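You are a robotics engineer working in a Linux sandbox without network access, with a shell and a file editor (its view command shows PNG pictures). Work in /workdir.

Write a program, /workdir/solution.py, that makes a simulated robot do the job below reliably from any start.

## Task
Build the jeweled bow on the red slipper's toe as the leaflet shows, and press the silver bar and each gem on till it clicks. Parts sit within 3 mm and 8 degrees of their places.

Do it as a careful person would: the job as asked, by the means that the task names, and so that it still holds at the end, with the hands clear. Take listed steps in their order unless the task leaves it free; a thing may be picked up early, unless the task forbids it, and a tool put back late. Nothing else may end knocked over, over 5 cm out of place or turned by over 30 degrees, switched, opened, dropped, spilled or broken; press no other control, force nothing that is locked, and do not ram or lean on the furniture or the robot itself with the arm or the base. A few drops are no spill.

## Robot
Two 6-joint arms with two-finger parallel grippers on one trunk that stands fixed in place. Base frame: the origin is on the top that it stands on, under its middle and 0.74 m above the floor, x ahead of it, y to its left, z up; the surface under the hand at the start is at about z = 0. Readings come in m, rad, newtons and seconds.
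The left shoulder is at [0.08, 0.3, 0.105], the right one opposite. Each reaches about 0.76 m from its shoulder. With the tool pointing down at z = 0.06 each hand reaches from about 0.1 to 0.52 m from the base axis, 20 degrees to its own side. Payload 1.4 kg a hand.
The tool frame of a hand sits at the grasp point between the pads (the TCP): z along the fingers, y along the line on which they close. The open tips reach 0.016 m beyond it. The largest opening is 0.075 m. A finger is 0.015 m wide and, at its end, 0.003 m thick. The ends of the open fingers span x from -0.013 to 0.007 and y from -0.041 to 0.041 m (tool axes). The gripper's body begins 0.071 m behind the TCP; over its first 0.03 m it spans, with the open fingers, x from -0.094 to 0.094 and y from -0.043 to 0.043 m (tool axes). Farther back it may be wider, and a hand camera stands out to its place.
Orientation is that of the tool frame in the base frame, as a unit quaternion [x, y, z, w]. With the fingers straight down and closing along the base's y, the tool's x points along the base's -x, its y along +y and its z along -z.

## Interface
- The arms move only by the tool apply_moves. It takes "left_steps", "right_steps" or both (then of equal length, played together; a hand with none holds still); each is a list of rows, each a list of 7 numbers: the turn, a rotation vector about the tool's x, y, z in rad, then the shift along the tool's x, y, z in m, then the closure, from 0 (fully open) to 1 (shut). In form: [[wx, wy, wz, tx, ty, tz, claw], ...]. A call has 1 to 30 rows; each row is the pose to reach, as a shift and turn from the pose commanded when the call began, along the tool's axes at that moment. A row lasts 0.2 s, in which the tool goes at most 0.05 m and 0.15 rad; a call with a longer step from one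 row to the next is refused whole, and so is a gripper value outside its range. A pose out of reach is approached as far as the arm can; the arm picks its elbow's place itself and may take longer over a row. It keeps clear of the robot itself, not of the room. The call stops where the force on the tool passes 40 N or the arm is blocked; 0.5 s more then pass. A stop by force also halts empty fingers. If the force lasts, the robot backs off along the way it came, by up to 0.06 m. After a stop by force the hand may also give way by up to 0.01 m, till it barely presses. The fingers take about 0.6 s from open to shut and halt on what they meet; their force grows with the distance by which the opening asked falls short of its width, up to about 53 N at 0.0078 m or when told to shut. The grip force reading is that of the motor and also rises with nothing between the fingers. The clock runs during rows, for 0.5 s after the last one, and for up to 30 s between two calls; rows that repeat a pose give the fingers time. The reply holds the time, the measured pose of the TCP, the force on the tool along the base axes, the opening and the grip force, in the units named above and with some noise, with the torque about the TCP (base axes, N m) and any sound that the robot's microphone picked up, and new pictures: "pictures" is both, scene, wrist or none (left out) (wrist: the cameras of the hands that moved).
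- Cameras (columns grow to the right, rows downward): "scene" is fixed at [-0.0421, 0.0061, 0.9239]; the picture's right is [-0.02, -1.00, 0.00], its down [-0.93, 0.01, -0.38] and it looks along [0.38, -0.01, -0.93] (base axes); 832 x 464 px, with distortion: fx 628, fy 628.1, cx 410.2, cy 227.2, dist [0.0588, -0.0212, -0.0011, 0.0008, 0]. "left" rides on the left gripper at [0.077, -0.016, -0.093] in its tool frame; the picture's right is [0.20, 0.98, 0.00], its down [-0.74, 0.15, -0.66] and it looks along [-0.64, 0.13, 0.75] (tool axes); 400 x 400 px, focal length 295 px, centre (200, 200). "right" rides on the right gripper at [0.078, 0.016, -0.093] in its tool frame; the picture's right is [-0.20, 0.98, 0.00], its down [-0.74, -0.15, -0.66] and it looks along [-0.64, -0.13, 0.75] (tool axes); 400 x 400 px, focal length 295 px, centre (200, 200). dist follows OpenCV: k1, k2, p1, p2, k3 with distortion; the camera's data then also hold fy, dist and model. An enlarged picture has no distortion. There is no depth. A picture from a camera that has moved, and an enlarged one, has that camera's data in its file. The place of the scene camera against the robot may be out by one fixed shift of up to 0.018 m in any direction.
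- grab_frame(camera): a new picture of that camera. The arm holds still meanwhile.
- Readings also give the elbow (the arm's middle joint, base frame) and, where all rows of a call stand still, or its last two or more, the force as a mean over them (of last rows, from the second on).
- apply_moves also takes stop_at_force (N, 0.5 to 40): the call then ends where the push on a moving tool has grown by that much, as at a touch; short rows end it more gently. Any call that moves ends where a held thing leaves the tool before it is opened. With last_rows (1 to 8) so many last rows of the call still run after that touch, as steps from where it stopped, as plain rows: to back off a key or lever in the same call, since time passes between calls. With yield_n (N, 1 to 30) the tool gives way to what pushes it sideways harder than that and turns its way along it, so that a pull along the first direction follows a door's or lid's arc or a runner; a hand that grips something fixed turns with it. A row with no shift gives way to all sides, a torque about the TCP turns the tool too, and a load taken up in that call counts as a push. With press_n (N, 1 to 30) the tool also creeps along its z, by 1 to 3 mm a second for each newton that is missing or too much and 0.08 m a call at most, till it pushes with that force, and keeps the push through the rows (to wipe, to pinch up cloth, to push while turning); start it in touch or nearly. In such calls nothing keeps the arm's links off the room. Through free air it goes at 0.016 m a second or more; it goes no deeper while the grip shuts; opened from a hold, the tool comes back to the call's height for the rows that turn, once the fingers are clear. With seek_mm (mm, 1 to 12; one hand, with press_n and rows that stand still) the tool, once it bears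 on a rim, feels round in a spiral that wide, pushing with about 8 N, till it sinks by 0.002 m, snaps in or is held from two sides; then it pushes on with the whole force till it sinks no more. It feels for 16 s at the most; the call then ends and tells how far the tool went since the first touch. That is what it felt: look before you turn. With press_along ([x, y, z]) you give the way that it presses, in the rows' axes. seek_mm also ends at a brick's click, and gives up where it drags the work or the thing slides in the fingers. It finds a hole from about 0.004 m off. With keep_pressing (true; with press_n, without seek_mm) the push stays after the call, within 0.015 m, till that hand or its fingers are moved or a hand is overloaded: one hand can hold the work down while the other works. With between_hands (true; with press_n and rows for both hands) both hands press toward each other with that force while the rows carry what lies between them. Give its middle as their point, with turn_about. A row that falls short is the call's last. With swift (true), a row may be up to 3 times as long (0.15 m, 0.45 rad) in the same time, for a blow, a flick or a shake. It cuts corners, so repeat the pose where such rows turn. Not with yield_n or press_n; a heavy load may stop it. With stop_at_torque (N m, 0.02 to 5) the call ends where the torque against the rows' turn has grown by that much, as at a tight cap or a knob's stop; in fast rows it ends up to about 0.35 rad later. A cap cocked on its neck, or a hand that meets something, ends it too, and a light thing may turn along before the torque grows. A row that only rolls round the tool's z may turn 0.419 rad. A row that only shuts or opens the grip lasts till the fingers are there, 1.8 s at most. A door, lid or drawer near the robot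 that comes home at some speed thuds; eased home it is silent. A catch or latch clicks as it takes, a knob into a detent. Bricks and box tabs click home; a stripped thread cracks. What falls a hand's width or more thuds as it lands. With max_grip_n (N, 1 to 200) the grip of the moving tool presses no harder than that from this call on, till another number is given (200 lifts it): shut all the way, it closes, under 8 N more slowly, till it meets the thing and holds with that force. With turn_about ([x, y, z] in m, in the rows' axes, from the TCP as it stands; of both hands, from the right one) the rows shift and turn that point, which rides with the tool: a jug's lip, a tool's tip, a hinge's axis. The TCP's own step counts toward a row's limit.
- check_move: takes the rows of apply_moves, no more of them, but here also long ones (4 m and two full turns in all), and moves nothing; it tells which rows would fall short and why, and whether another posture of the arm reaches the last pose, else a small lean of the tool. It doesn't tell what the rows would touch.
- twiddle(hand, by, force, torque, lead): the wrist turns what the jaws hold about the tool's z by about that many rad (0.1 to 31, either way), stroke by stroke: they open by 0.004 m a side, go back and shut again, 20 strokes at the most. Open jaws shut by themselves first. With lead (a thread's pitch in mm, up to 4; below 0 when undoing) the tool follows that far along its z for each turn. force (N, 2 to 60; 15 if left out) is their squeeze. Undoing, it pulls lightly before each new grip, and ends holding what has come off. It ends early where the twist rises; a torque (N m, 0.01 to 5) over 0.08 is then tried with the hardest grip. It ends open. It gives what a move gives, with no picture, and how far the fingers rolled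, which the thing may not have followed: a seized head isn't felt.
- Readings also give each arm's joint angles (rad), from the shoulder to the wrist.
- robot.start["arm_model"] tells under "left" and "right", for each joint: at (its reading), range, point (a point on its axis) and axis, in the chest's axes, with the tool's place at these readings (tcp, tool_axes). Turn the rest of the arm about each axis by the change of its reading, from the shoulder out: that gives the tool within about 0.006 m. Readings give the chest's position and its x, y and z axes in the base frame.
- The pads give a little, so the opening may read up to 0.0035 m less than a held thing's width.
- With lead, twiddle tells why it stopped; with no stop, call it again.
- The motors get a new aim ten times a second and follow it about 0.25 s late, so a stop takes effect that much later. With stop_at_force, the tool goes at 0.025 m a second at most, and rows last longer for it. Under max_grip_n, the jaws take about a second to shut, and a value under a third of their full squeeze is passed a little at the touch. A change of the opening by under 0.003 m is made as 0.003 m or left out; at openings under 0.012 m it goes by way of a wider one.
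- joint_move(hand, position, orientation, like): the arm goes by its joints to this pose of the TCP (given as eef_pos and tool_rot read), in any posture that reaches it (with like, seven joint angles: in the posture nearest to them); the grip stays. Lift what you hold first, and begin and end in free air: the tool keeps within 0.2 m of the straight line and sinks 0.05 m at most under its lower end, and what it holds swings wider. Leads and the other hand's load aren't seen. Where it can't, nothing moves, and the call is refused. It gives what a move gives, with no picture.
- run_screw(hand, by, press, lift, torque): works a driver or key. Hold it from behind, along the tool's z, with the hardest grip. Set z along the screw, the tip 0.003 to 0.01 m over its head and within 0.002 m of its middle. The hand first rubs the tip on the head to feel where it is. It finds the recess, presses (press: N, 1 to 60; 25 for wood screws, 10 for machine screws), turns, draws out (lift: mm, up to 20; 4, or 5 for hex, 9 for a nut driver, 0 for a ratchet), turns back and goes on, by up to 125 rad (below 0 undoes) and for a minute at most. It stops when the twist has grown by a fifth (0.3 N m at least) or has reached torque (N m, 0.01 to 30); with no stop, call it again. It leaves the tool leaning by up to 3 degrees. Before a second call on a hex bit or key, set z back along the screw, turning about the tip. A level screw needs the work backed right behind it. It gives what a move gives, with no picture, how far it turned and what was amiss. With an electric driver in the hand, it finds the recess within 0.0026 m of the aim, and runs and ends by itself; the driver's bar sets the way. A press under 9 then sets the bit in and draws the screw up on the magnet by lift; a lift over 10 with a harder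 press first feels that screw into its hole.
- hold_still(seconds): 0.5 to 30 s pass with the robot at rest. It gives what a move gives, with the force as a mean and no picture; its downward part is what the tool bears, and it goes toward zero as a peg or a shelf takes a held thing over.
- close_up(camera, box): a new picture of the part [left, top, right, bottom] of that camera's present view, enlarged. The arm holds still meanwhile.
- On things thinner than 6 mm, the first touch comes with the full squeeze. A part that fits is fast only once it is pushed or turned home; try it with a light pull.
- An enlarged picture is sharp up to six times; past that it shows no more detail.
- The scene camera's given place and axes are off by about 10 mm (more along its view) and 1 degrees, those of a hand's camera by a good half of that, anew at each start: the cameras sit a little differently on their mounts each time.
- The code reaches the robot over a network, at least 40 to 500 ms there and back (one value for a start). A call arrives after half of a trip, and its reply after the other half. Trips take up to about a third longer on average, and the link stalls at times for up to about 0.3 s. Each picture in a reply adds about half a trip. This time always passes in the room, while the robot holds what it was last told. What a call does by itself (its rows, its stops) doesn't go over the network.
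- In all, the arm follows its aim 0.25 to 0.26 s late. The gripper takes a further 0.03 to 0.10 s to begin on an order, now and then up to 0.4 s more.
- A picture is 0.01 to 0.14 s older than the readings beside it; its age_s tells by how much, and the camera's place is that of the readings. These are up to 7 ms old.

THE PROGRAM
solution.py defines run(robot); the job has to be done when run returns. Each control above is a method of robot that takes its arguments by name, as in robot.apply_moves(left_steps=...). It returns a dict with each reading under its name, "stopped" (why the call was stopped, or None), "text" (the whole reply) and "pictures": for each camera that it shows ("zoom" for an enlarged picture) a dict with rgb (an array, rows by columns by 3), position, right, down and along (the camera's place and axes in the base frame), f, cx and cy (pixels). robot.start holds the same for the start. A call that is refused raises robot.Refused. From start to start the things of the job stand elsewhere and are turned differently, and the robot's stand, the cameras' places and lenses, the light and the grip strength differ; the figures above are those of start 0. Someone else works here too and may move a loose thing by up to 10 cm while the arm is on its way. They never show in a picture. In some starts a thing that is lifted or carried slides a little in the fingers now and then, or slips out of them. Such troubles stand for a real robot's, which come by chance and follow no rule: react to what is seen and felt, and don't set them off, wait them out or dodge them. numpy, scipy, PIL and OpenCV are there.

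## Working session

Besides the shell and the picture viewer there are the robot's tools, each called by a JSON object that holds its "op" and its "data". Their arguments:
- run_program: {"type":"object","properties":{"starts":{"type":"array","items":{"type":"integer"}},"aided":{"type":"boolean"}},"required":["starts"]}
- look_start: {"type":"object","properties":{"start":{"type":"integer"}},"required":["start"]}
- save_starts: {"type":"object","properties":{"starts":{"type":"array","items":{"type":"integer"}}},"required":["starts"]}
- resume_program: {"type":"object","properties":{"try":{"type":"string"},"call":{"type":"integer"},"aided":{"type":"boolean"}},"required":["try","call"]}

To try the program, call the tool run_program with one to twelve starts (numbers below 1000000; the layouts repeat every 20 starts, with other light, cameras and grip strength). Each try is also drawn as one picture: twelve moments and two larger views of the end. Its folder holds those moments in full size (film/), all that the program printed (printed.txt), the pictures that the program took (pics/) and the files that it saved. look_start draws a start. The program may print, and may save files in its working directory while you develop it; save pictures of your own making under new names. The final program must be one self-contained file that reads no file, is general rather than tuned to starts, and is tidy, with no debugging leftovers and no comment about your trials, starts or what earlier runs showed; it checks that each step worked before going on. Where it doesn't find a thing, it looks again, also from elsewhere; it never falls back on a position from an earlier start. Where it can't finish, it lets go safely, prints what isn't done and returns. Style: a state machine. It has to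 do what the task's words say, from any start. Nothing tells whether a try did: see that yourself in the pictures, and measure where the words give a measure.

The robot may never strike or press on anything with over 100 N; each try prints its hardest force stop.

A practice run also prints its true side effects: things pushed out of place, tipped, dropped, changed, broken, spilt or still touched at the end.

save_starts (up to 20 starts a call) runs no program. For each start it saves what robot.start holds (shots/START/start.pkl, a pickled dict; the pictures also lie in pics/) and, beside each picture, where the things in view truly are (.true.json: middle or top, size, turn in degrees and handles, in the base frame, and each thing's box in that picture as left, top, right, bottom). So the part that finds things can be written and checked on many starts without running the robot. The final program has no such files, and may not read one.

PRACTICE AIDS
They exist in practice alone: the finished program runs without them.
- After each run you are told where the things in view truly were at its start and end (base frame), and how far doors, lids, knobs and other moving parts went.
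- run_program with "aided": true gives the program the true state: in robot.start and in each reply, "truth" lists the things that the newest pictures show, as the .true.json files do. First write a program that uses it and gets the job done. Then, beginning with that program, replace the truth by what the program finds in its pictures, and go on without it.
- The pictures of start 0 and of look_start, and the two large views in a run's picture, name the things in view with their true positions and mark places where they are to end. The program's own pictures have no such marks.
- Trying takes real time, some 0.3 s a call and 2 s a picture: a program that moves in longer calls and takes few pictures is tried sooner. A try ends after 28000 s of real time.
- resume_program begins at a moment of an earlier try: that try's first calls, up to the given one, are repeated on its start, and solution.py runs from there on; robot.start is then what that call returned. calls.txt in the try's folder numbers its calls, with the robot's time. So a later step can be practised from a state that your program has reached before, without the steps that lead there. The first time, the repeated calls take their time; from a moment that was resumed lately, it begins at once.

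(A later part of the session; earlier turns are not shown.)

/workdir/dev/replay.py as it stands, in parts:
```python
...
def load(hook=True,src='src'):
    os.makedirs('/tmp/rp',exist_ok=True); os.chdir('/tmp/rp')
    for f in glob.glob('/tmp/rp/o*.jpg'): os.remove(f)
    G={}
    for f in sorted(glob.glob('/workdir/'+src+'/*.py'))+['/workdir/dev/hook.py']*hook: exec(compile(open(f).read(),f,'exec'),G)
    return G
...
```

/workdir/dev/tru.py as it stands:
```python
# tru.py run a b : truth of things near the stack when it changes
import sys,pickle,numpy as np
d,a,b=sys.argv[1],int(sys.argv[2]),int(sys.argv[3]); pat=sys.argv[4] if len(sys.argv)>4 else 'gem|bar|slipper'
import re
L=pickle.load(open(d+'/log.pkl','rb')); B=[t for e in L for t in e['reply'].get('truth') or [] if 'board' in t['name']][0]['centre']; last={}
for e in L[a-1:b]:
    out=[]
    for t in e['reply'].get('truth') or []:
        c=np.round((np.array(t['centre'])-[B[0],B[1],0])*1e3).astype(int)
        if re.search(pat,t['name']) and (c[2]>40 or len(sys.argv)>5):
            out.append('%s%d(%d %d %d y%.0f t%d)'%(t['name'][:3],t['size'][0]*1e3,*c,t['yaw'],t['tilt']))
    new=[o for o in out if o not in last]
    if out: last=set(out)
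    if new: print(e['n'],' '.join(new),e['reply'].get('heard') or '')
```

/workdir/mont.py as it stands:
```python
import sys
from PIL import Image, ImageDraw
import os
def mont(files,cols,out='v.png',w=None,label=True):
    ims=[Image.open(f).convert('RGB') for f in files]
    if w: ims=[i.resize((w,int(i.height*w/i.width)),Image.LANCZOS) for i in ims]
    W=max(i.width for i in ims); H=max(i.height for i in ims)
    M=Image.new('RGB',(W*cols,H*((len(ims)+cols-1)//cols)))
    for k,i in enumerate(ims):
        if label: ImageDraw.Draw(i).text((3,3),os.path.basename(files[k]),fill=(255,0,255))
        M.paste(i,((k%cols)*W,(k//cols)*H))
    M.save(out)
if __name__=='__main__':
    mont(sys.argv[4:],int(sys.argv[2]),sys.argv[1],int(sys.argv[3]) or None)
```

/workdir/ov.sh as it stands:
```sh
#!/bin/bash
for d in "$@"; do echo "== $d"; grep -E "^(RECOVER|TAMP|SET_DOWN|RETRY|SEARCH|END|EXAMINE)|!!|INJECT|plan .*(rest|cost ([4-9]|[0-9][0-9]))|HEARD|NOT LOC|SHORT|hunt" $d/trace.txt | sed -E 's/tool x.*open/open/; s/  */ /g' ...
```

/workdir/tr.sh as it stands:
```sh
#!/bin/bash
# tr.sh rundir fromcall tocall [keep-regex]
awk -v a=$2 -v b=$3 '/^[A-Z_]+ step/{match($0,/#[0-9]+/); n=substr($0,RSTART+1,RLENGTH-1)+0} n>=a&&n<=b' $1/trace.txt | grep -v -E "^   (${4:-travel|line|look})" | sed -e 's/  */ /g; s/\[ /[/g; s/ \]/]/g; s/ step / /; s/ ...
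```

```bash
cd /workdir && ./ov.sh runs/025_start*
```

```text
== runs/025_start203
 INJECT drop at row 11 of 12
 #37 HEARD None STOPPED the held thing left the tool (injected) w 0.0
 !! Trouble('the left arm was stopped: the held thing left the tool (injected)')
RECOVER step 1 #37 t 79
 hunt 1 0.92 [-19.23 79.69 -10.64] z [-0.03 -1. 0.04] 0.5s
 hunt 1 0.78 [-53.21 63.11 8.43] z [-0.3 -0.9 0.32] 1.4s
 plan left cost 25.7 open 19 rest [-168.58 -312.96 44.38] tilt 45 0.5s
 hunt 2 0.86 [-41.24 34.39 10.18] z [ 0.41 -0.1 0.91] 1.0s
 !! Trouble('no hand can take the large bow where it lies')
RECOVER step 1 #48 t 101
 hunt 1 0.97 [-60.2 55.12 38.43] z [0.34 0.76 0.55] 0.5s
 hunt 2 1.12 [-34. 43.66 47.06] z [-0.02 0.53 0.85] 1.0s
 plan left cost 5.1 open 36 rest [-170. -335. 1.] tilt 0 0.9s
 hunt 3 1.43 [-33.64 43.27 46.99] z [-0.03 0.51 0.86] 1.4s
SET_DOWN step 1 #61 t 135
 !! Trouble('the left arm has no free way')
RECOVER step 1 #61 t 135
SET_DOWN step 1 #62 t 141
 !! Trouble('the left arm has no free way')
RECOVER step 1 #62 t 141
SET_DOWN step 1 #63 t 147
 !! Trouble('the left arm has no free way')
RECOVER step 1 #63 t 147
SET_DOWN step 1 #64 t 153
 !! Trouble('the left arm has no free way')
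RECOVER step 1 #64 t 153
SET_DOWN step 1 #65 t 159
 !! Trouble('the left arm has no free way')
RECOVER step 1 #65 t 159
SET_DOWN step 1 #66 t 166
 !! Trouble('the left arm has no free way')
RECOVER step 1 #66 t 166
SET_DOWN step 1 #67 t 172
 !! Trouble('the left arm has no free way')
RECOVER step 1 #67 t 172
SET_DOWN step 1 #68 t 178
 !! Trouble('the left arm has no free way')
SET_DOWN step 1 #68 t 178
END step 1 calls 75 pics 35 t 198.9 cpu 63 real 300
inserts: 1 0 0 0 0 0 0 0 0
== runs/025_start216
 INJECT move to [42.45 95.91 12.6 ]
SET_DOWN step 0 #17 t 39
 hunt 1 1.36 [23.02 96.17 12.54] z [0.02 0. 1. ] 0.5s
 INJECT slide -4.245965437827884 [-2.14 -0. 0.66]
 INJECT drop at row 11 of 13
 #72 HEARD None STOPPED the held thing left the tool (injected) w 0.0
 !! Trouble('the left arm was stopped: the held thing left the tool (injected)')
RECOVER step 2 #72 t 155
 hunt 1 1.06 [-39.6 -8.38 69.35] z [0.14 0.04 0.99] 0.5s
 plan left cost 8.3 open 34 seat x [-0.01 1. 0. ] 0.1s
 hunt 2 0.89 [-43.31 11.19 77.19] z [0.11 0.29 0.95] 1.0s
 plan left cost 31.7 open 34 rest [-170. 285. 1.] tilt 0 0.7s
 hunt 3 0.95 [-43.34 -3.07 77.61] z [ 0.18 -0.03 0.98] 1.5s
 plan left cost 15.9 open 34 rest [-170. 285. 1.] tilt 0 0.8s
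SET_DOWN step 2 #91 t 202
 hunt 1 1.24 [-168.91 287.3 -6.32] z [0.2 0.07 0.98] 0.5s
 INJECT move to [-36.09 318.19 1. ]
SET_DOWN step 3 #126 t 283
 hunt bar [-37.92 315.31 3.24 -1.72 3.33 91.71] 1.8s
 INJECT drop at row 1 of 21
 #145 HEARD None STOPPED the held thing left the tool (injected) w 0.0
 !! Trouble('the left arm was stopped: the held thing left the tool (injected)')
RECOVER step 3 #145 t 316
 hunt bar [-33.92 313.94 -1.7 -4.31 0.92 93.48] 0.5s
 plan left cost 5.0 open 30 seat x [ 0.01 -0.98 0.17] 0.4s
 INJECT drop at row 18 of 25
 #185 HEARD None STOPPED the held thing left the tool (injected) w 0.0
 !! Trouble('the left arm was stopped: the held thing left the tool (injected)')
RECOVER step 4 #185 t 411
SEARCH step 4 #189 t 427
SEARCH step 4 #192 t 436
SEARCH step 4 #193 t 442
SEARCH step 4 #194 t 446
SEARCH step 4 #195 t 451
SEARCH step 4 #196 t 454
SEARCH step 4 #197 t 459
SEARCH step 4 #198 t 464
SEARCH step 4 #206 t 498
SEARCH step 4 #207 t 500
SEARCH step 4 #208 t 504
SEARCH step 4 #209 t 506
SEARCH step 4 #209 t 506
SEARCH step 4 #211 t 516
SEARCH step 4 #212 t 518
SEARCH step 4 #214 t 527
SEARCH step 4 #216 t 534
 look o093 right 1.00 7 moved [-0.1 0.19 0.06 0.01 -0.02 -0.01] NOT LOCATED
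SEARCH step 4 #218 t 542
SEARCH step 4 #219 t 544
SEARCH step 4 #220 t 547
SEARCH step 4 #222 t 555
SEARCH step 4 #223 t 557
SEARCH step 4 #224 t 559
END step 4 calls 225 pics 97 t 562.1 cpu 51 real 778
inserts: 1 1 1 2 0 0 0 0 0
== runs/025_start218
RETRY step 1 #43 t 114
RETRY step 1 #49 t 129
RETRY step 1 #55 t 144
 !! Trouble('the large bow does not go into its seat')
RECOVER step 1 #56 t 147
SET_DOWN step 1 #57 t 148
 hunt 1 1.01 [ -50.96 -156.65 15.96] z [ 0.03 -0.05 1. ] 0.5s
 look o028 left 0.50 126 moved [-0.02 -0.02 0.02 0. 0. -0.01] NOT LOCATED
RETRY step 3 #134 t 332
RETRY step 3 #159 t 391
RETRY step 3 #187 t 458
 !! Trouble('the silver bar does not go into its seat')
RECOVER step 3 #188 t 460
SET_DOWN step 3 #190 t 464
 hunt bar [ -65.01 -145.5 25.57 -16.82 -21.78 120.75] 4.5s
 hunt bar [ -66.82 -137.83 25.78 3.49 -20.43 125.98] 4.7s
 hunt bar [ -45.64 -134.08 25.86 -0.83 -11.85 122.94] 4.7s
 INJECT drop at row 15 of 20
 #239 HEARD None STOPPED the held thing left the tool (injected) w 0.0
 !! Trouble('the left arm was stopped: the held thing left the tool (injected)')
RECOVER step 4 #239 t 600
 !! Trouble('no hand can take the red gem where it lies')
RECOVER step 4 #248 t 635
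SEARCH step 4 #248 t 635
SEARCH step 4 #250 t 642
SEARCH step 4 #251 t 648
SEARCH step 4 #252 t 650
SEARCH step 4 #253 t 654
SEARCH step 4 #254 t 657
SEARCH step 4 #255 t 660
SEARCH step 4 #256 t 665
SEARCH step 4 #258 t 677
SEARCH step 4 #260 t 687
SEARCH step 4 #261 t 693
SEARCH step 4 #262 t 695
SEARCH step 4 #266 t 713
SEARCH step 4 #267 t 719
SEARCH step 4 #269 t 726
SEARCH step 4 #271 t 733
SEARCH step 4 #273 t 741
 look o084 right 0.00 0 moved [-0.26 -0.12 -0.06 -0.01 0.01 -0.09] NOT LOCATED
SEARCH step 4 #275 t 750
SEARCH step 4 #277 t 760
SEARCH step 4 #279 t 769
SEARCH step 4 #281 t 775
SEARCH step 4 #283 t 782
SEARCH step 4 #285 t 790
END step 4 calls 286 pics 92 t 794.3 cpu 60 real 1557
inserts: 1 7 1 13 0 0 0 0 0
== runs/025_start219
 INJECT move to [28.19 88.64 12.6 ]
SET_DOWN step 0 #18 t 50
 hunt 1 1.73 [11.95 87.31 11.39] z [ 0.01 -0.02 1. ] 0.5s
 INJECT drop at row 5 of 14
 #54 HEARD None STOPPED the held thing left the tool (injected) w 0.0
 !! Trouble('the left arm was stopped: the held thing left the tool (injected)')
RECOVER step 1 #54 t 136
 hunt 1 1.06 [ 58.59 176.46 19.46] z [-0.04 -0.01 1. ] 0.6s
 INJECT drop at row 9 of 14
 #86 HEARD None STOPPED the held thing left the tool (injected) w 0.0
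 !! Trouble('the left arm was stopped: the held thing left the tool (injected)')
RECOVER step 2 #86 t 214
 hunt 1 0.95 [-26.67 -19.04 75.01] z [ 0.65 -0.2 0.73] 0.5s
 hunt 2 0.90 [-28.5 -30.66 56.05] z [ 0.4 -0.14 0.91] 0.9s
 !! Trouble('no hand can take the small bow where it lies')
RECOVER step 2 #94 t 232
 hunt 1 0.88 [-17.48 -36.36 41.63] z [ 0.1 -0.09 0.99] 0.5s
 hunt 2 1.00 [-26.98 -33.03 56.59] z [ 0.23 -0.23 0.95] 0.7s
 !! Trouble('no hand can take the small bow where it lies')
RECOVER step 2 #102 t 256
 hunt 1 0.90 [-24.26 -31.37 52.68] z [ 0.14 -0.11 0.98] 0.5s
 hunt 2 1.02 [-27.29 -33.28 57.09] z [ 0.17 -0.24 0.96] 1.0s
 !! Trouble('no hand can take the small bow where it lies')
RECOVER step 2 #106 t 274
 hunt 1 0.89 [-24.37 -31.77 53.12] z [ 0.14 -0.17 0.97] 0.5s
 hunt 2 0.98 [-27.05 -32.8 57.42] z [ 0.13 -0.25 0.96] 0.9s
 !! Trouble('no hand can take the small bow where it lies')
RECOVER step 2 #110 t 292
 hunt 1 0.94 [-13.84 -40.22 30.22] z [-0.83 -0.12 0.54] 0.4s
 hunt 2 0.95 [-26.7 -33.33 56.1 ] z [ 0.15 -0.22 0.96] 0.9s
 !! Trouble('no hand can take the small bow where it lies')
RECOVER step 2 #117 t 310
 hunt 1 0.89 [-20.84 -34.81 47.74] z [ 0.21 -0.15 0.97] 0.5s
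 hunt 2 0.90 [-26.66 -32.57 55.96] z [ 0.2 -0.21 0.96] 0.9s
 !! Trouble('no hand can take the small bow where it lies')
RECOVER step 2 #124 t 330
 hunt 1 0.89 [-23.74 -31.31 52.11] z [ 0.16 -0.15 0.98] 0.5s
 hunt 2 1.39 [-27.09 -33.28 57.49] z [-0.03 -0.27 0.96] 0.9s
 !! Trouble('no hand can take the small bow where it lies')
RECOVER step 2 #129 t 351
 hunt 1 0.89 [-23.88 -32.11 52.72] z [ 0.16 -0.19 0.97] 0.4s
 hunt 2 0.92 [-26.9 -32.36 56.85] z [ 0.19 -0.21 0.96] 0.9s
 !! Trouble('no hand can take the small bow where it lies')
RECOVER step 2 #134 t 370
 hunt 1 0.88 [-24.65 -32.09 53.64] z [ 0.18 -0.18 0.97] 0.5s
 hunt 2 0.89 [-27.07 -31.39 58.87] z [ 0.31 -0.17 0.93] 1.0s
 !! Trouble('no hand can take the small bow where it lies')
RECOVER step 2 #139 t 390
 hunt 1 0.89 [-23.8 -32.15 52.79] z [ 0.16 -0.17 0.97] 0.5s
 hunt 2 0.92 [-27. -32.45 56.39] z [ 0.06 -0.23 0.97] 0.9s
 !! Trouble('no hand can take the small bow where it lies')
END step 2 calls 146 pics 82 t 420.8 cpu 51 real 509
inserts: 1 1 0 0 0 0 0 0 0
```

```bash
cd /workdir && ./tr.sh runs/025_start218 16 60 'xxx' | cut -c1-140; python3 dev/tru.py runs/025_start218 20 58 'large|ribbon|slipper'
```

```text
BRING 0 #17
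 travel #18 l to [-58. -0.1 122.6] off [-1.9 3.4 -0.6 0.1 0.2 -0.0] F [-0.9 1. -1.3] w 32.8 
ALIGN 0 #18
 settle #19 l to [-58. -0.1 107.6] off [-0.8 0.2 -0.3 0.0 -0.0 -0.1] F [-0.8 1.5 -0.6] w 32.8 
 look o007 left 0.9 227 moved [-0.4 0.5 -0.1 0.2 0.3 0.0] 
 held o008 0.8 162 moved [-0.5 0.1 0.8 0.6 -1.0 -0.6] at [3.4 0.1 17.5]
 settle #21 l to [-58.2 -0.5 103.4] off [-0.2 0.6 -0.1 0.0 0.0 -0.0] F [-0.1 -0.5 0.7] w 32.8 
INSERT 0 #21
 feel #22 r 0.7 [1.2 1.7 -4.8 0.6 0.0 -0.0] F [-2.2 0.8 -1.3]
LOWER 0 #22
 settle #23 l to [-57.4 0.5 78.4] off [-0.0 -0.0 0.7 -0.1 0.0 -0.] F [-0.2 -0.7 0.4] w 32.8 
RELEASE 0 #23
 line #25 l to [-57.4 0.5 123.4] off [-1.0 0.9 -5.3 0.2 0.7 -0.0] F [-0.7 0.5 -2.7] w 41.8 
CHECK 0 #25
 settle #26 l to [-57.4 0.5 126.4] off [-0.3 0.7 -0.5 0.1 0.1 0.2] F [0.2 0.6 -0.9] w 59.8 
 look o009 left 0.8 219 moved [0.0 0.3 -0.0 -0.0 -0.0 -0.0] 
 stack o010 0.7 152 plate [-61.4 1.1 -0.4]
THINK 1 #27
 plan left cost 2.0 tool x [-0. -1. 0.] z [0. 0. -1.] open 36 seat x [0.0 1. 0.] 0.3s
APPROACH 1 #27
 travel #28 l to [65. 190. 66.8] off [-1.3 -2.2 2.0 0.2 0.0 -0.6] F [-0.9 -0.3 1.] w 35.9 
 look o011 left 1.0 196 moved [0.1 0.7 -0.0 0.0 -0. 0.0] 
 thing o012 large bow 0.9 238 moved [0.4 -0.2 0.0 0.1 0.0 -0.0] at [65.4 189.7 23.5] tilt 0 yaw -0
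PICK 1 #30
 settle #31 l to [65.4 189.6 48.8] off [-0.1 0.1 0.8 -0.1 -0.0 0.1] F [-0.3 -0.2 -0.7] w 35.9 
 settle #32 l to [65.4 189.6 36.8] off [-0.2 -0.0 0.2 -0.0 -0.0 -0.1] F [-0.4 -0.7 -0.4] w 35.9 
 line #34 l to [65.4 189.6 66.8] off [-2.5 -1.0 -6.5 -0.3 1.0 -0.2] F [0.1 0. -2.6] w 25.2 
BRING 1 #34
 travel #36 l to [-61.4 1.5 123.0] off [2.0 -1.7 -1.3 -0.2 0.2 0.9] F [1.8 -1.7 0.7] w 25.0 
ALIGN 1 #36
 settle #37 l to [-61.4 1.5 108.0] off [0.1 -0.0 -0.8 -0.0 0.0 -0.1] F [0.6 -0.6 -0.2] w 25.0 
 look o013 left 0.9 187 moved [-0.6 -1.2 -0.1 0.0 -0.0 -0.0] 
 held o014 0.8 185 moved [-0.0 -0.0 1.3 0.0 0.5 0.4] at [-0.4 -0.0 18.3]
 settle #39 l to [-61.3 1.7 104.3] off [0.7 -0.3 -0.2 -0.1 -0.0 -0.0] F [1.2 0.3 0.9] w 25.0 
INSERT 1 #39
 feel #40 r 0.7 [-1.1 -0.0 -1.5 0.2 0.1 -0.0] F [-0.2 0. 1.6]
INSERT 1 #40
 feel #41 r 1.5 [-0.7 1.2 -1.4 0.4 0.6 0.1] F [-0.4 -0.1 2.1]
INSERT 1 #41
 feel #42 r 2.3 [-0.4 1.5 -1.3 0.4 0.7 0.0] F [-0.8 -0.2 2.6]
INSERT 1 #42
 feel #43 r 3.1 [-0.6 0.8 -1.5 0.4 0.6 -0.0] F [-1.5 -0.7 2.5]
RETRY 1 #43
 line #44 l to [-62. 2.6 114.3] off [-1.3 1.1 -4.1 0.4 0.4 -0.0] F [-0.5 1.1 -3.] w 25.0 
ALIGN 1 #44
 settle #45 l to [-61.3 1.7 109.3] off [-0.6 0.6 -0.2 -0.0 -0.0 0.2] F [-0.2 0.5 0.6] w 25.0 
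 look o015 left 0.9 178 moved [0.1 -0.1 -0.0 0.0 0.0 0.0] 
 held o016 0.8 181 moved [-0.2 -0.1 0.7 -0.0 -0.5 -0.0] at [-0.7 -0.1 19.1]
 settle #47 l to [-61.2 1.8 105.1] off [-0.0 -0.6 -0.2 -0.0 0.0 -0.0] F [0.1 -0.6 -0.8] w 25.0 
INSERT 1 #47
 feel #48 r 0.7 [-1.2 0.3 -2.1 0.1 0.6 0.1] F [0.3 -1.1 2.3]
LOWER 1 #48
 settle #49 l to [-62.0 2.0 85.1] off [-0.5 0.8 14.8 -0.2 -1.2 0.0] F [-2.9 0.2 10.7] w 25.0 
RETRY 1 #49
 line #50 l to [-62.6 2.9 115.1] off [-0.7 0.9 -2.8 0.4 0.3 -0.1] F [-0.3 0.7 -2.1] w 25.0 
ALIGN 1 #50
 settle #51 l to [-62.0 2.0 110.1] off [0.1 -0.1 -0.5 0.0 -0.0 -0.0] F [-0.4 -1.4 -0.3] w 25.0 
 look o017 left 0.9 178 moved [-0.0 -0.1 -0.0 -0.0 0. 0.] 
 held o018 0.8 181 moved [-0.0 0.0 0.2 -0.0 -0.0 0.] at [-0.8 -0.1 19.3]
 settle #53 l to [-62.0 2.1 105.3] off [-0.5 0.3 -0.7 0.1 0.2 0.1] F [0.4 0.3 -0.5] w 25.0 
INSERT 1 #53
 feel #54 r 0.7 [-0.5 -0.2 -2.4 0.1 0.5 0.1] F [2.3 -1. 2.8]
LOWER 1 #54
 settle #55 l to [-62.5 2.0 85.3] off [-0.5 0.6 14.5 -0.4 -1.2 0.0] F [0.9 -1.7 11.7] w 25.0 
RETRY 1 #55
 line #56 l to [-63.0 2.7 115.3] off [-0.3 0.4 -3.3 0.4 0.3 -0.0] F [0.1 0.8 -1.5] w 25.0 
 !! Trouble('the large bow does not go into its seat')
RECOVER 1 #56
SET_DOWN 1 #57
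 travel #58 l to [-49.2 -154.7 65.2] off [1.4 0.4 6.6 -0.3 -0.4 0.3] F [0.4 -0.4 1.9] w 25.0 
 look o019 left 0.9 231 moved [0.4 -0.1 -0.6 -0.0 -0.0 0.0] 
 held o020 0.8 167 moved [0.9 0.2 -1. -0.2 -0.1 -0.5] at [0.1 0.0 18.3]
 settle #60 l to [-49.2 -154.7 33.5] off [-0.5 0.4 0.3 0.0 0.0 -0.0] F [-1. 2.4 -1.] w 25.0 
 line #62 l to [-49.2 -154.7 65.2] off [-0.8 0.9 -6.7 0.7 0.4 0.0] F [0.1 -0.6 -1.6] w 36.0 
20 rib80(-84 0 93 y-89 t0) fla82(0 0 48 y-90 t0) 
21 rib80(-83 0 89 y-90 t1) 
22 rib80(-82 1 82 y-90 t2) 
23 rib80(-82 0 65 y-90 t1) 
24 rib80(-82 1 63 y-90 t11) 
34 lar120(63 189 46 y-90 t1) 
35 lar120(-41 27 102 y125 t1) 
36 lar120(-60 -1 107 y91 t1) 
37 lar120(-63 1 93 y89 t1) 
39 lar120(-61 2 90 y90 t1) 
40 rib80(-82 1 63 y-90 t10) lar120(-63 3 87 y90 t1) 
41 lar120(-62 4 87 y90 t0) 
42 lar120(-63 4 87 y90 t0) 
43 lar120(-63 3 87 y90 t0) 
44 lar120(-64 4 96 y90 t1) 
45 lar120(-62 3 95 y90 t1) 
47 lar120(-62 2 91 y90 t0) 
48 lar120(-63 4 87 y90 t0) 
49 lar120(-63 4 87 y90 t2) 
50 lar120(-63 5 99 y90 t1) 
51 lar120(-63 2 96 y90 t0) 
53 lar120(-63 4 91 y90 t0) 
54 lar120(-63 3 87 y90 t0) 
55 lar120(-63 4 87 y90 t2) 
56 lar120(-64 4 98 y90 t1) 
58 lar120(-47 -154 57 y31 t1) 
```

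```bash
cd /workdir && ls runs/025_start218 | head -40; python3 mont.py v.png 3 1500 runs/025_start218/o009_look.jpg runs/025_start218/o010_stack.jpg runs/025_start218/o013_look.jpg runs/025_start218/o014_held.jpg runs/025_start218/o017_look.jpg runs/025_start218/o018_held.jpg; cat dev/tru.py
```

```text
calls.txt
film
film.png
log.pkl
meas.pkl
o001_look.jpg
o002_look.jpg
o003_look.jpg
o004_stack.jpg
o005_look.jpg
o006_thing.jpg
o007_look.jpg
o008_held.jpg
o009_look.jpg
o010_stack.jpg
o011_look.jpg
o012_thing.jpg
o013_look.jpg
o014_held.jpg
o015_look.jpg
o016_held.jpg
o017_look.jpg
o018_held.jpg
o019_look.jpg
o020_held.jpg
o021_look.jpg
o022_thing.jpg
o023_thing.jpg
o024_look.jpg
o025_thing.jpg
o026_look.jpg
o027_held.jpg
o028_look.jpg
o029_stack.jpg
o030_look.jpg
o031_thing.jpg
o032_look.jpg
o033_held.jpg
o034_look.jpg
o035_stack.jpg
# tru.py run a b : truth of things near the stack when it changes
import sys,pickle,numpy as np
d,a,b=sys.argv[1],int(sys.argv[2]),int(sys.argv[3]); pat=sys.argv[4] if len(sys.argv)>4 else 'gem|bar|slipper'
import re
L=pickle.load(open(d+'/log.pkl','rb')); B=[t for e in L for t in e['reply'].get('truth') or [] if 'board' in t['name']][0]['centre']; last={}
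for e in L[a-1:b]:
    out=[]
    for t in e['reply'].get('truth') or []:
        c=np.round((np.array(t['centre'])-[B[0],B[1],0])*1e3).astype(int)
        if re.search(pat,t['name']) and (c[2]>40 or len(sys.argv)>5):
            out.append('%s%d(%d %d %d y%.0f t%d)'%(t['name'][:3],t['size'][0]*1e3,*c,t['yaw'],t['tilt']))
    new=[o for o in out if o not in last]
    if out: last=set(out)
    if new: print(e['n'],' '.join(new),e['reply'].get('heard') or '')
```

View /workdir/v.png

```text
read_image /workdir/v.png failed: ret.returncode=1, ret.stderr=b'convert: the picture is 4500x3000 pixels; each side may be at most 4096\n'
```

```bash
cd /workdir && python3 mont.py v.png 3 500 runs/025_start218/o009_look.jpg runs/025_start218/o010_stack.jpg runs/025_start218/o013_look.jpg runs/025_start218/o014_held.jpg runs/025_start218/o017_look.jpg runs/025_start218/o018_held.jpg
```

```text
(no output)
```

View /workdir/v.png

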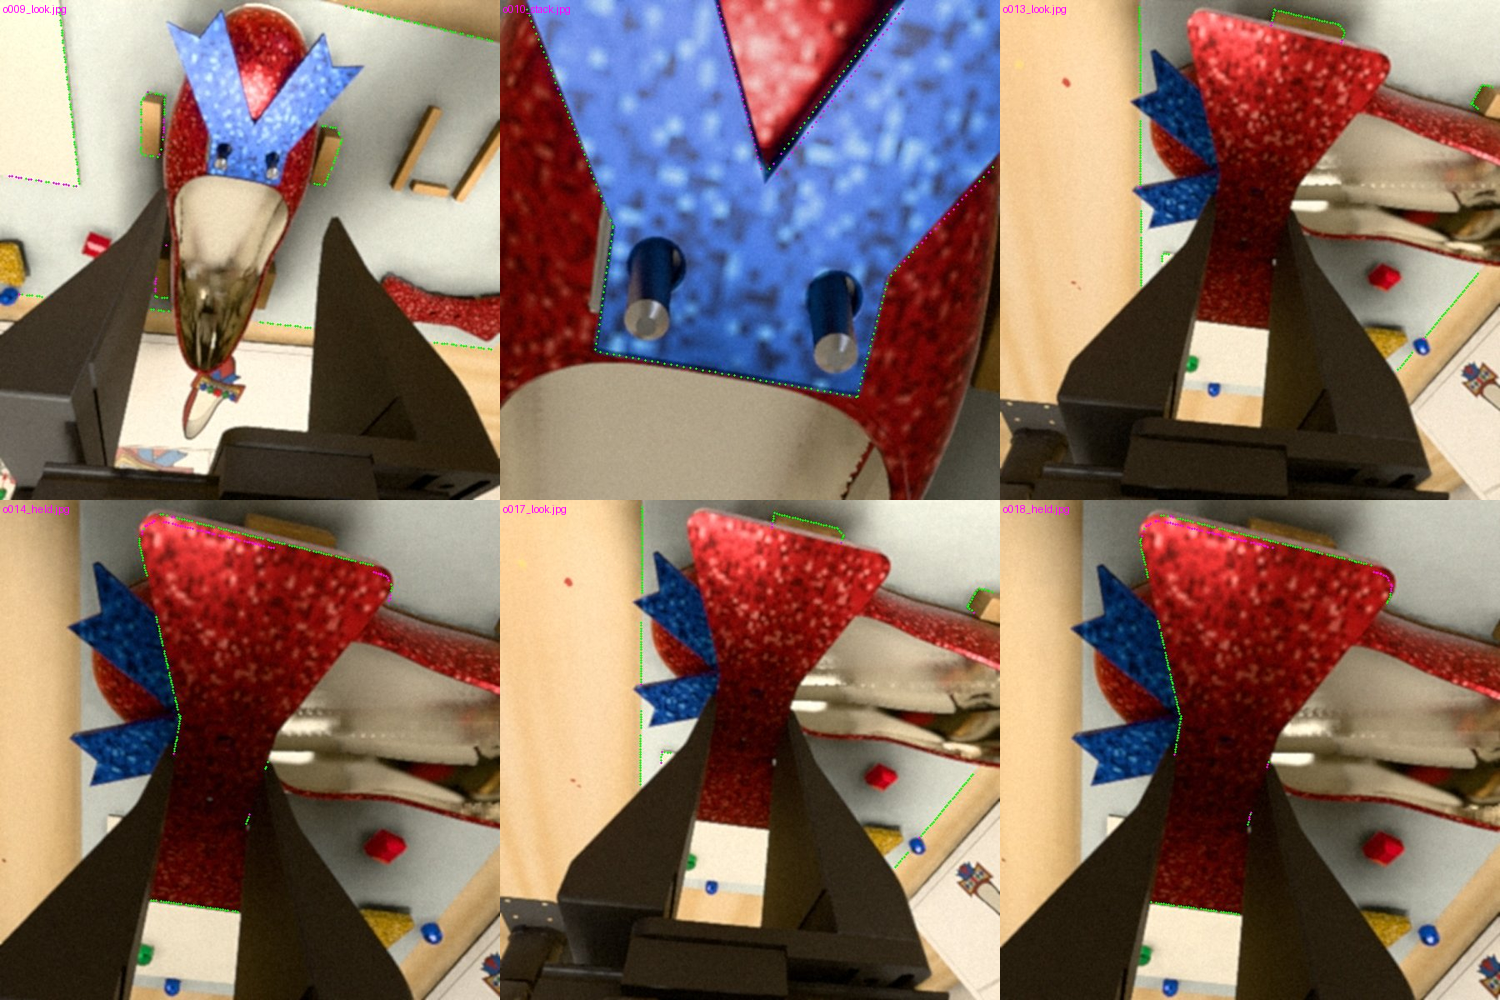

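```bash
cd /workdir && ./tr.sh runs/025_start218 108 165 'travel|line|push' | grep -v "^ push" | grep -v -E "^(INSERT|PRESS)" | cut -c1-120; python3 dev/tru.py runs/025_start218 108 165 'bar|slipper|small' | awk 'NR%2==1' | cut -c1-100; for d in runs/019* runs/020* runs/021* runs/022*; do echo -n "${d#runs/} "; ./ov.sh $d | grep inserts; done
```

```text
 feel #111 r 0.7 [0.0 -0.5 -2.9 -0.0 0.2 -0.1] F [2.2 -1.6 1.9]
 feel #117 r 1.5 [0.2 -0.5 -2.9 0.1 0.6 -0.1] F [2.3 -0.6 1.2]
 feel #123 r 2.3 [0.2 -0.3 -3.2 -0.0 0.6 0.2] F [-0.1 0.4 0.7]
 feel #129 r 3.1 [0.7 -0.5 -3.0 0.2 0.8 -0.0] F [-1.3 1.7 1.]
RETRY 3 #134
ALIGN 3 #135
 settle #136 l to [-62.1 -0.7 107.1] off [0.2 -0.1 -0.3 0.1 0.0 0.0] F [0.4 0.1 -0.4] w 19.4 
 look o041 left 0.9 156 moved [0.0 -0.1 0.0 -0.0 0.0 -0.0] 
 held o042 0.8 184 moved [0.2 -0.0 -0.4 -0.0 -0.1 -0.0] at [1.6 0.0 15.7]
 stack o043 0.8 149 plate [-61.9 1.3 -0.4]
 settle #138 l to [-62.0 -0.5 101.7] off [-0.1 -0.2 -0.1 -0.0 -0.0 -0.0] F [-0.1 0.6 -0.5] w 19.4 
 feel #139 r 0.7 [0.0 -0.7 -2.8 -0.3 0.5 -0.0] F [-1.5 2.1 0.]
 feel #145 r 1.5 [0.5 -0.7 -2.6 -0.0 0.5 -0.0] F [1. -1.1 3.]
 feel #150 r 2.3 [0.5 -0.6 -2.8 0.1 0.4 -0.1] F [-0.7 -0.2 1.4]
 feel #155 r 3.1 [0.4 -0.7 -2.7 0.3 0.6 -0.1] F [-0.8 0.5 0.8]
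RETRY 3 #159
ALIGN 3 #160
 settle #161 l to [-62.0 -0.5 106.7] off [-0. 0.0 -0.2 0.1 -0.0 -0.0] F [-0.1 -0.2 -0.8] w 19.4 
 look o044 left 0.9 158 moved [0.0 0.0 0.0 -0.0 0.0 -0.0] 
 held o045 0.8 198 moved [0.1 -0.0 -0.3 0.1 -0.6 -0.0] at [1.8 0.0 15.4]
 stack o046 0.8 116 plate [-62.3 1.0 -0.1]
 settle #163 l to [-62.3 -1.1 101.3] off [-0.4 0.1 -0.6 -0.0 0.2 -0.0] F [-1.1 1.5 -1.5] w 19.4 
 feel #164 r 0.7 [0.5 -0.9 -2.7 -0.0 0.2 -0.2] F [-0.1 -0.7 2.1]
108 sma100(-62 1 77 y-91 t0) set92(-62 2 96 y-90 t0) fla82(0 0 48 y-90 t0) 
111 set92(-62 1 86 y-91 t1) 
116 set92(-62 1 86 y-91 t1) fla82(0 0 48 y-91 t0) 
119 set92(-62 1 85 y-91 t1) 
123 set92(-62 1 86 y-90 t1) 
125 set92(-62 1 85 y-91 t1) 
129 fla82(0 0 48 y-90 t0) 
134 set92(-62 1 86 y-91 t1) pop
136 set92(-62 1 96 y-91 t1) 
139 sma100(-62 1 77 y-90 t0) set92(-62 1 86 y-91 t0) 
141 set92(-62 0 85 y-90 t1) 
143 sma100(-62 1 77 y-91 t0) snap
145 sma100(-62 1 77 y-91 t0) 
147 set92(-62 1 85 y-90 t1) 
149 sma100(-62 1 77 y-90 t0) set92(-62 1 86 y-90 t0) pop
152 set92(-62 1 85 y-91 t0) 
154 sma100(-62 1 77 y-90 t0) set92(-62 1 86 y-91 t0) pop
158 sma100(-63 1 77 y-90 t1) snap
160 set92(-63 1 97 y-91 t0) 
163 set92(-63 1 90 y-90 t0) 
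019_start0 inserts: 1 1 1 1 1 1 1 1 1
019_start12 inserts: 1 2 1 1 1 1 1 1 1
020_start1 inserts: 1 1 1 1 1 1 1 1 1
020_start11 inserts: 1 1 1 1 1 1 1 1 1
020_start13 inserts: 1 1 1 1 1 1 1 1 1
020_start15 inserts: 1 1 1 1 1 1 1 1 1
020_start5 inserts: 1 1 1 4 1 1 1 2 1
020_start8 inserts: 1 1 1 1 1 1 1 1 1
021_start102 inserts: 1 1 1 1 1 1 1 1 1
021_start103 inserts: 1 1 1 1 1 1 1 1 1
021_start104 inserts: 1 1 1 1 1 1 1 1 1
021_start106 inserts: 1 1 1 2 1 1 1 1 1
021_start107 inserts: 1 1 1 1 1 1 1 1 1
021_start109 inserts: 1 1 1 1 1 1 1 1 1
021_start110 inserts: 1 1 1 1 1 1 1 1 4
021_start114 inserts: 1 1 1 1 1 1 1 1 1
021_start116 inserts: 2 1 1 1 1 1 1 1 1
021_start117 inserts: 1 1 1 1 1 1 1 1 1
021_start118 inserts: 1 1 1 4 1 1 1 1 1
021_start119 inserts: 1 1 1 1 1 2 2 1 1
022_start200 inserts: 1 1 1 1 1 1 1 1 1
022_start203 inserts: 0 0 0 0 0 0 0 0 0
022_start209 inserts: 1 1 1 1 1 1 1 1 1
022_start210 inserts: 1 1 0 1 1 1 1 1 1
022_start214 inserts: 1 0 0 0 0 0 0 0 0
022_start216 inserts: 0 0 0 0 0 0 0 0 0
022_start218 inserts: 1 1 0 0 0 0 0 0 0
022_start219 inserts: 1 1 1 1 1 1 0 0 0
```

```bash
cd /workdir && ./tr.sh runs/025_start218 111 160 'travel|line|look|held|stack|settle' | grep -E "push|HEARD|feel" | cut -c1-100 | head -42; python3 - <<'E'
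import pickle
L=pickle.load(open('runs/025_start218/log.pkl','rb'))
for e in L[110:160]:
    if e['reply'].get('heard'): print(e['n'],repr(e['reply']['heard']),[l for l in e['reply']['text'].split('\n') if 'heard' in l or 'sound' in l])
E
```

```text
 push #112 [-0.2 -0.4 -1.7 -0.0 0.1 0.0] F [-1.1 1.5 9.3] w 19.4 
 push #113 [-0.9 -0.6 -2.7 0.0 0.3 0.0] F [-0.4 -0.4 18.2] w 19.4 
 push #114 [-1.7 -0.5 -4.0 0.1 0.4 -0.1] F [1.1 0.3 23.3] w 19.4 
 push #115 [-2.7 0.1 -7.1 0.5 0.8 -0.1] F [-0.4 -0.2 28.2] w 19.4 
 push #116 [-0.3 0.3 -0.0 0.2 -0.2 -0.0] F [-0.6 0.4 -0.4] w 19.4 
 feel #117 r 1.5 [0.2 -0.5 -2.9 0.1 0.6 -0.1] F [2.3 -0.6 1.2]
 push #118 [-0.7 -0.7 -1.4 -0.2 0.2 0.0] F [-0.3 1.9 9.5] w 19.4 
 push #119 [-0.6 -0.8 -2.6 -0.0 0.2 0.0] F [-0.7 0.5 17.6] w 19.4 
 push #120 [-0.8 -1.0 -4.4 0.1 0.4 0.0] F [-0.4 1. 23.5] w 19.4 
 push #121 [-2.5 -0.2 -7.3 0.3 0.8 -0.0] F [-1.1 1.2 29.2] w 19.4 
 push #122 [-0.3 0.1 -0.2 0.1 -0.1 0.0] F [-2.4 1.5 -1.6] w 19.4 
 feel #123 r 2.3 [0.2 -0.3 -3.2 -0.0 0.6 0.2] F [-0.1 0.4 0.7]
 push #124 [-0.4 -0.6 -1.1 -0.1 0.2 -0.1] F [-1.3 0.4 10.7] w 19.4 
 push #125 [-0.6 -0.8 -2.3 -0.1 0.2 -0.0] F [-0.3 -0.1 17.1] w 19.4 
 push #126 [-0.8 -0.7 -3.1 0.0 0.1 -0.1] F [-0.3 0.3 23.5] w 19.4 
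 push #127 [-2.4 -0.1 -6.5 0.6 0.7 -0.3] F [0.9 -0.2 28.6] w 19.4 
 push #128 [-0.5 -0.2 0.0 0.2 -0.2 -0.2] F [-2.3 1.5 0.2] w 19.4 
 feel #129 r 3.1 [0.7 -0.5 -3.0 0.2 0.8 -0.0] F [-1.3 1.7 1.]
 push #130 [-0.5 -0.5 -1.3 -0.2 0.2 0.1] F [-1. 1.8 10.2] w 19.4 
 push #131 [-0.8 -0.6 -2.6 -0.2 0.2 0.1] F [-1.4 1.4 16.1] w 19.4 
 push #132 [-1.4 -0.6 -3.6 -0.0 0.2 0.1] F [0.8 1. 22.5] w 19.4 
 push #133 [-2.9 0.0 -7.4 0.3 0.6 0.0] F [-0.8 1.1 27.1] w 19.4 snap
 push #134 [-0.4 0.2 -0.2 0.0 -0.4 0.0] F [-3.1 2.4 -0.7] w 19.4 pop
 feel #139 r 0.7 [0.0 -0.7 -2.8 -0.3 0.5 -0.0] F [-1.5 2.1 0.]
 push #140 [-0.3 -0.7 -1.2 -0.0 0.1 0.0] F [-0.3 0.4 10.7] w 19.4 
 push #141 [-0.5 -1.0 -2.0 0.0 0.1 0.0] F [-0.1 -0.1 17.] w 19.4 
 push #142 [-0.7 -0.6 -3.0 0.2 0.0 0.0] F [-0.2 -0.2 22.9] w 19.4 
 push #143 [-2.7 -0.0 -7.1 0.6 0.6 -0.0] F [1.1 -0.2 29.] w 19.4 snap
 push #144 [0.1 0.2 0.0 0.3 -0.3 0.0] F [-1. -1. 0.8] w 19.4 pop
 feel #145 r 1.5 [0.5 -0.7 -2.6 -0.0 0.5 -0.0] F [1. -1.1 3.]
 push #146 [-0.3 -0.3 -1.3 -0.2 0.2 0.1] F [-0.6 0. 9.3] w 19.4 
 push #147 [-0.7 -0.5 -2.5 0.0 0.3 0.1] F [-1.6 1.2 17.6] w 19.4 
 push #148 [-1.5 -1.2 -4.0 -0.0 0.4 0.0] F [-1.2 2. 22.8] w 19.4 snap
 push #149 [-0.3 0.0 -0.5 0.0 -0.1 0.1] F [-2.5 1.8 1.5] w 19.4 pop
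 feel #150 r 2.3 [0.5 -0.6 -2.8 0.1 0.4 -0.1] F [-0.7 -0.2 1.4]
 push #151 [-0.7 -1.0 -1.4 -0.2 0.2 0.0] F [-0.7 0.9 10.3] w 19.4 
 push #152 [-1.2 -1.4 -2.1 -0.1 0.3 0.0] F [0.3 0.7 17.6] w 19.4 
 push #153 [-1.9 -1.3 -3.4 -0.0 0.4 -0.0] F [-0.5 0.7 23.3] w 19.4 snap
 push #154 [-0.5 -0.2 0.1 0.1 -0.0 0.0] F [2.1 -1. 1.3] w 19.4 pop
 feel #155 r 3.1 [0.4 -0.7 -2.7 0.3 0.6 -0.1] F [-0.8 0.5 0.8]
 push #156 [-0.1 -0.0 -1.2 -0.2 0.1 0.1] F [-1.7 0.3 9.3] w 19.4 
 push #157 [-0.8 -0.7 -2.0 -0.1 0.2 -0.0] F [0. 0. 19.] w 19.4 
133 'snap' ['heard: snap']
134 'pop' ['heard: pop']
143 'snap' ['heard: snap']
144 'pop' ['heard: pop']
148 'snap' ['heard: snap']
149 'pop' ['heard: pop']
153 'snap' ['heard: snap']
154 'pop' ['heard: pop']
158 'snap' ['heard: snap']
159 'pop' ['heard: pop']
```

```bash
cd /workdir && for d in runs/019* runs/020* runs/021* runs/022* runs/025*; do echo -n "${d#runs/} "; awk '/^PRESS step/{s=$3; n=0} /^     push/{n++; if($0~/snap|pop/){printf "%s:%d%s ",s,n,($0~/pop/?"P":"")}} /HEARD (snap|pop)/{printf "[%s] ",$3} END{print ""}' $d/trace.txt; done
```

```text
019_start0 3:3 4:2 5:2 6:2 7:2 8:2 
019_start12 3:3 4:2 5:2 6:2 7:2 8:2 
020_start1 3:3 4:2 5:2 [snap] 7:2 [snap] 
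020_start11 3:3 4:2 [snap] 6:2 7:2 8:2 
020_start13 3:3 4:2 5:2 6:7 7:2 8:2 
020_start15 3:3 4:2 5:2 6:2 7:2 8:2 
020_start5 3:3 4:2 5:2 6:2 7:2 8:2 
020_start8 3:3 4:2 5:2 6:2 7:2 8:2 
021_start102 3:3 4:2 5:2 6:2 7:2 8:2 
021_start103 3:3 4:2 5:2 6:2 7:2 8:2 
021_start104 3:3 4:2 5:2 6:2 7:2 8:6 
021_start106 3:3 4:2 5:2 6:2 7:2 8:2 
021_start107 3:3 4:2 5:2 6:2 7:2 8:2 
021_start109 3:3 4:2 5:2 6:2 7:2 8:2 
021_start110 3:3 4:6 5:2 6:6 7:2 8:6 
021_start114 3:3 4:2 5:2 6:2 7:2 8:2 
021_start116 3:3 4:2 5:2 6:2 7:2 8:2 
021_start117 3:3 4:2 5:2 6:2 7:2 8:2 
021_start118 3:3 4:2 5:2 6:2 7:2 8:2 
021_start119 3:3 4:2 5:3 5:4P 5:6 6:2 7:2 8:2 
022_start200 3:3 4:2 5:2 6:2 7:2 8:2 
022_start203 
022_start209 3:3 4:2 5:2 6:2 7:2 8:2 
022_start210 3:3 4:2 5:2 6:2 7:2 8:2 
022_start214 
022_start216 
022_start218 
022_start219 3:3 4:2 5:2 
025_start203 
025_start216 3:3 
025_start218 3:4 3:5P 3:4 3:5P 3:3 3:4P 3:3 3:4P 3:3 3:4P 3:3 
025_start219 
```

```bash
cd /workdir && for d in runs/019* runs/020* runs/021* runs/022* runs/025*; do echo -n "${d#runs/} "; awk '/^[A-Z_]+ step/{st=$1; s=$3} /^   held/ && st=="ALIGN"{ sub(/.* at /,""); gsub(/[][]/,""); printf "%s:%.1f ",s,$3} END{print ""}' $d/trace.txt; done;  ./tr.sh runs/025_start218 96 111 'xxx' | cut -c1-140
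```

```text
019_start0 0:16.5 1:18.3 2:17.6 3:18.6 4:21.5 5:21.6 6:21.5 7:20.9 7:21.1 8:21.4 
019_start12 0:17.1 1:18.9 2:18.4 2:20.4 3:17.6 4:20.2 5:21.3 5:21.5 6:20.8 7:20.4 8:21.5 
020_start1 0:17.9 1:18.3 2:18.8 3:17.7 4:21.3 5:22.0 6:19.7 6:19.6 7:21.1 8:19.8 
020_start11 0:17.8 1:17.6 2:18.2 2:17.9 3:18.1 4:20.6 5:20.3 5:20.7 6:21.6 6:22.0 7:21.5 8:21.2 
020_start13 0:17.2 1:16.7 2:17.8 3:16.3 4:19.3 5:23.1 6:18.3 6:14.8 7:21.1 7:21.2 8:21.4 
020_start15 0:17.2 1:18.2 2:19.0 3:17.5 4:21.0 5:20.6 5:21.5 6:19.8 7:21.0 8:20.5 
020_start5 0:17.0 1:17.8 2:18.9 3:16.3 4:19.5 5:20.0 6:21.2 6:18.5 7:20.5 7:20.6 8:20.1 
020_start8 0:16.7 1:16.3 2:17.4 3:16.1 4:20.5 5:20.6 6:20.9 7:20.6 8:21.1 
021_start102 0:16.8 1:16.7 2:17.4 3:16.8 4:20.6 5:21.4 6:21.1 7:20.4 7:15.9 8:20.9 
021_start103 0:17.9 1:17.8 2:17.4 2:16.1 3:17.1 4:20.6 5:20.6 5:21.2 6:20.4 7:20.4 8:19.2 
021_start104 0:17.4 1:17.3 2:18.3 3:17.2 4:21.1 5:20.5 5:19.9 6:21.1 7:21.4 8:19.9 
021_start106 0:17.5 1:19.0 2:18.2 3:17.3 4:21.1 5:20.5 5:19.7 6:21.4 7:20.0 7:20.2 8:21.9 
021_start107 0:16.7 1:17.3 2:18.7 3:17.5 4:21.0 5:20.7 5:21.3 6:20.8 7:21.1 8:22.0 
021_start109 0:17.1 1:17.5 1:17.4 2:16.4 2:18.5 3:18.1 4:20.5 5:21.2 5:20.7 6:20.0 6:19.7 7:20.6 8:20.8 8:18.2 
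021_start110 0:17.4 1:17.5 2:18.6 3:17.4 4:18.5 5:21.6 6:19.9 7:20.8 7:21.4 8:19.6 8:19.4 
021_start114 0:16.9 1:18.7 2:16.7 3:17.0 4:21.4 5:21.0 5:21.5 6:20.7 7:21.3 7:21.6 8:20.9 
021_start116 0:17.8 1:18.2 2:18.2 3:17.7 4:20.9 5:21.3 5:21.7 6:20.5 7:21.1 7:21.1 8:20.9 
021_start117 0:17.3 1:16.0 2:16.4 2:16.1 3:17.8 4:21.1 5:20.3 6:20.9 7:21.5 7:21.2 8:20.1 
021_start118 0:16.9 1:17.2 2:15.9 3:15.8 4:20.9 5:21.4 6:20.8 6:20.9 7:20.0 7:19.5 8:20.9 
021_start119 0:17.2 1:17.5 2:17.9 3:17.1 4:20.9 5:19.8 6:20.8 6:18.8 7:23.2 7:23.5 8:21.2 
022_start200 0:17.7 1:17.9 2:18.0 3:16.4 4:20.0 5:21.5 6:21.7 7:23.2 8:20.1 
022_start203 
022_start209 0:17.0 1:16.9 2:17.9 3:16.3 4:21.4 5:21.8 5:22.9 6:20.7 7:21.6 8:19.5 8:17.6 
022_start210 0:18.5 1:17.9 1:17.6 3:19.7 4:21.6 5:22.4 5:21.5 6:21.4 7:22.5 8:24.4 
022_start214 0:17.1 
022_start216 
022_start218 0:17.2 1:17.5 
022_start219 0:17.0 1:17.0 2:17.3 3:16.6 4:20.8 5:21.4 
025_start203 0:17.6 
025_start216 0:18.7 1:15.8 2:16.4 2:15.6 3:18.8 3:18.9 
025_start218 0:17.5 1:18.4 1:19.1 1:19.3 1:18.8 2:18.9 3:16.2 3:15.7 3:15.4 3:17.7 
025_start219 0:17.0 1:16.4 
CHECK 2 #97
 settle #98 l to [-62.3 3.0 127.9] off [0.1 -0.0 -0.1 -0.0 -0. 0.0] F [-0.1 0.2 -0.7] w 60.0 
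 look o034 left 0.8 211 moved [0.0 0.3 -0.0 -0.0 -0.0 0.0] 
 stack o035 0.9 219 plate [-62.1 0.4 -0.5]
THINK 3 #99
 plan left cost 2.0 tool x [-1. 0. 0.] z [0. 0. -1.] open 30 seat x [0.0 1. 0.] 0.2s
APPROACH 3 #99
 travel #100 l to [-50. 220. 66.8] off [2.0 -2.3 1.8 -0.2 -0.4 -0.9] F [-3.1 -1.3 0.2] w 29.9 
 look o036 left 1.0 180 moved [1.2 0.2 1.0 -0.1 -0.4 0.] 
 thing o037 silver bar 0.8 212 moved [1.9 0.1 0.0 -0. -0.0 -0.0] at [-48.1 220.1 24.0] tilt 0 yaw 90
PICK 3 #102
 settle #103 l to [-48.1 220.1 48.8] off [0.5 -0.4 -0.1 -0.1 0.0 0.2] F [0.1 0.2 0.2] w 29.9 
 settle #104 l to [-48.1 220.1 36.8] off [0.3 0.2 -0.0 -0. -0.2 -0.0] F [0.7 -0.5 -0.1] w 29.9 
 line #106 l to [-48.1 220.1 66.8] off [-1.5 -0.7 -4.8 -0.3 0.5 -0.0] F [0.9 0.5 -2.1] w 19.4 
BRING 3 #106
 travel #107 l to [-62.1 0.2 122.7] off [-0.8 1.3 -2.8 0.2 0.3 0.7] F [0.2 0.7 -2.2] w 19.4 
ALIGN 3 #107
 settle #108 l to [-62.1 0.2 107.7] off [0.3 0.0 -0.2 0.0 -0.1 0.1] F [-0.4 -0.4 -0.6] w 19.4 
 look o038 left 0.9 150 moved [-0.5 0.3 -0.7 0.1 0.0 0.0] 
 held o039 0.8 194 moved [1.0 0.0 -0.5 -0.0 -1.0 0.0] at [1.3 0.0 16.1]
 stack o040 0.9 150 plate [-62.0 0.8 -0.7]
 settle #110 l to [-62.1 -0.7 102.1] off [-0.0 0.0 -0.3 -0.0 -0.0 0.0] F [0.5 -1.3 -0.3] w 19.4 
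INSERT 3 #110
 feel #111 r 0.7 [0.0 -0.5 -2.9 -0.0 0.2 -0.1] F [2.2 -1.6 1.9]
PRESS 3 #111
 push #112 [-0.2 -0.4 -1.7 -0.0 0.1 0.0] F [-1.1 1.5 9.3] w 19.4 
 push #113 [-0.9 -0.6 -2.7 0.0 0.3 0.0] F [-0.4 -0.4 18.2] w 19.4 
 push #114 [-1.7 -0.5 -4.0 0.1 0.4 -0.1] F [1.1 0.3 23.3] w 19.4 
 push #115 [-2.7 0.1 -7.1 0.5 0.8 -0.1] F [-0.4 -0.2 28.2] w 19.4 
 push #116 [-0.3 0.3 -0.0 0.2 -0.2 -0.0] F [-0.6 0.4 -0.4] w 19.4 
```

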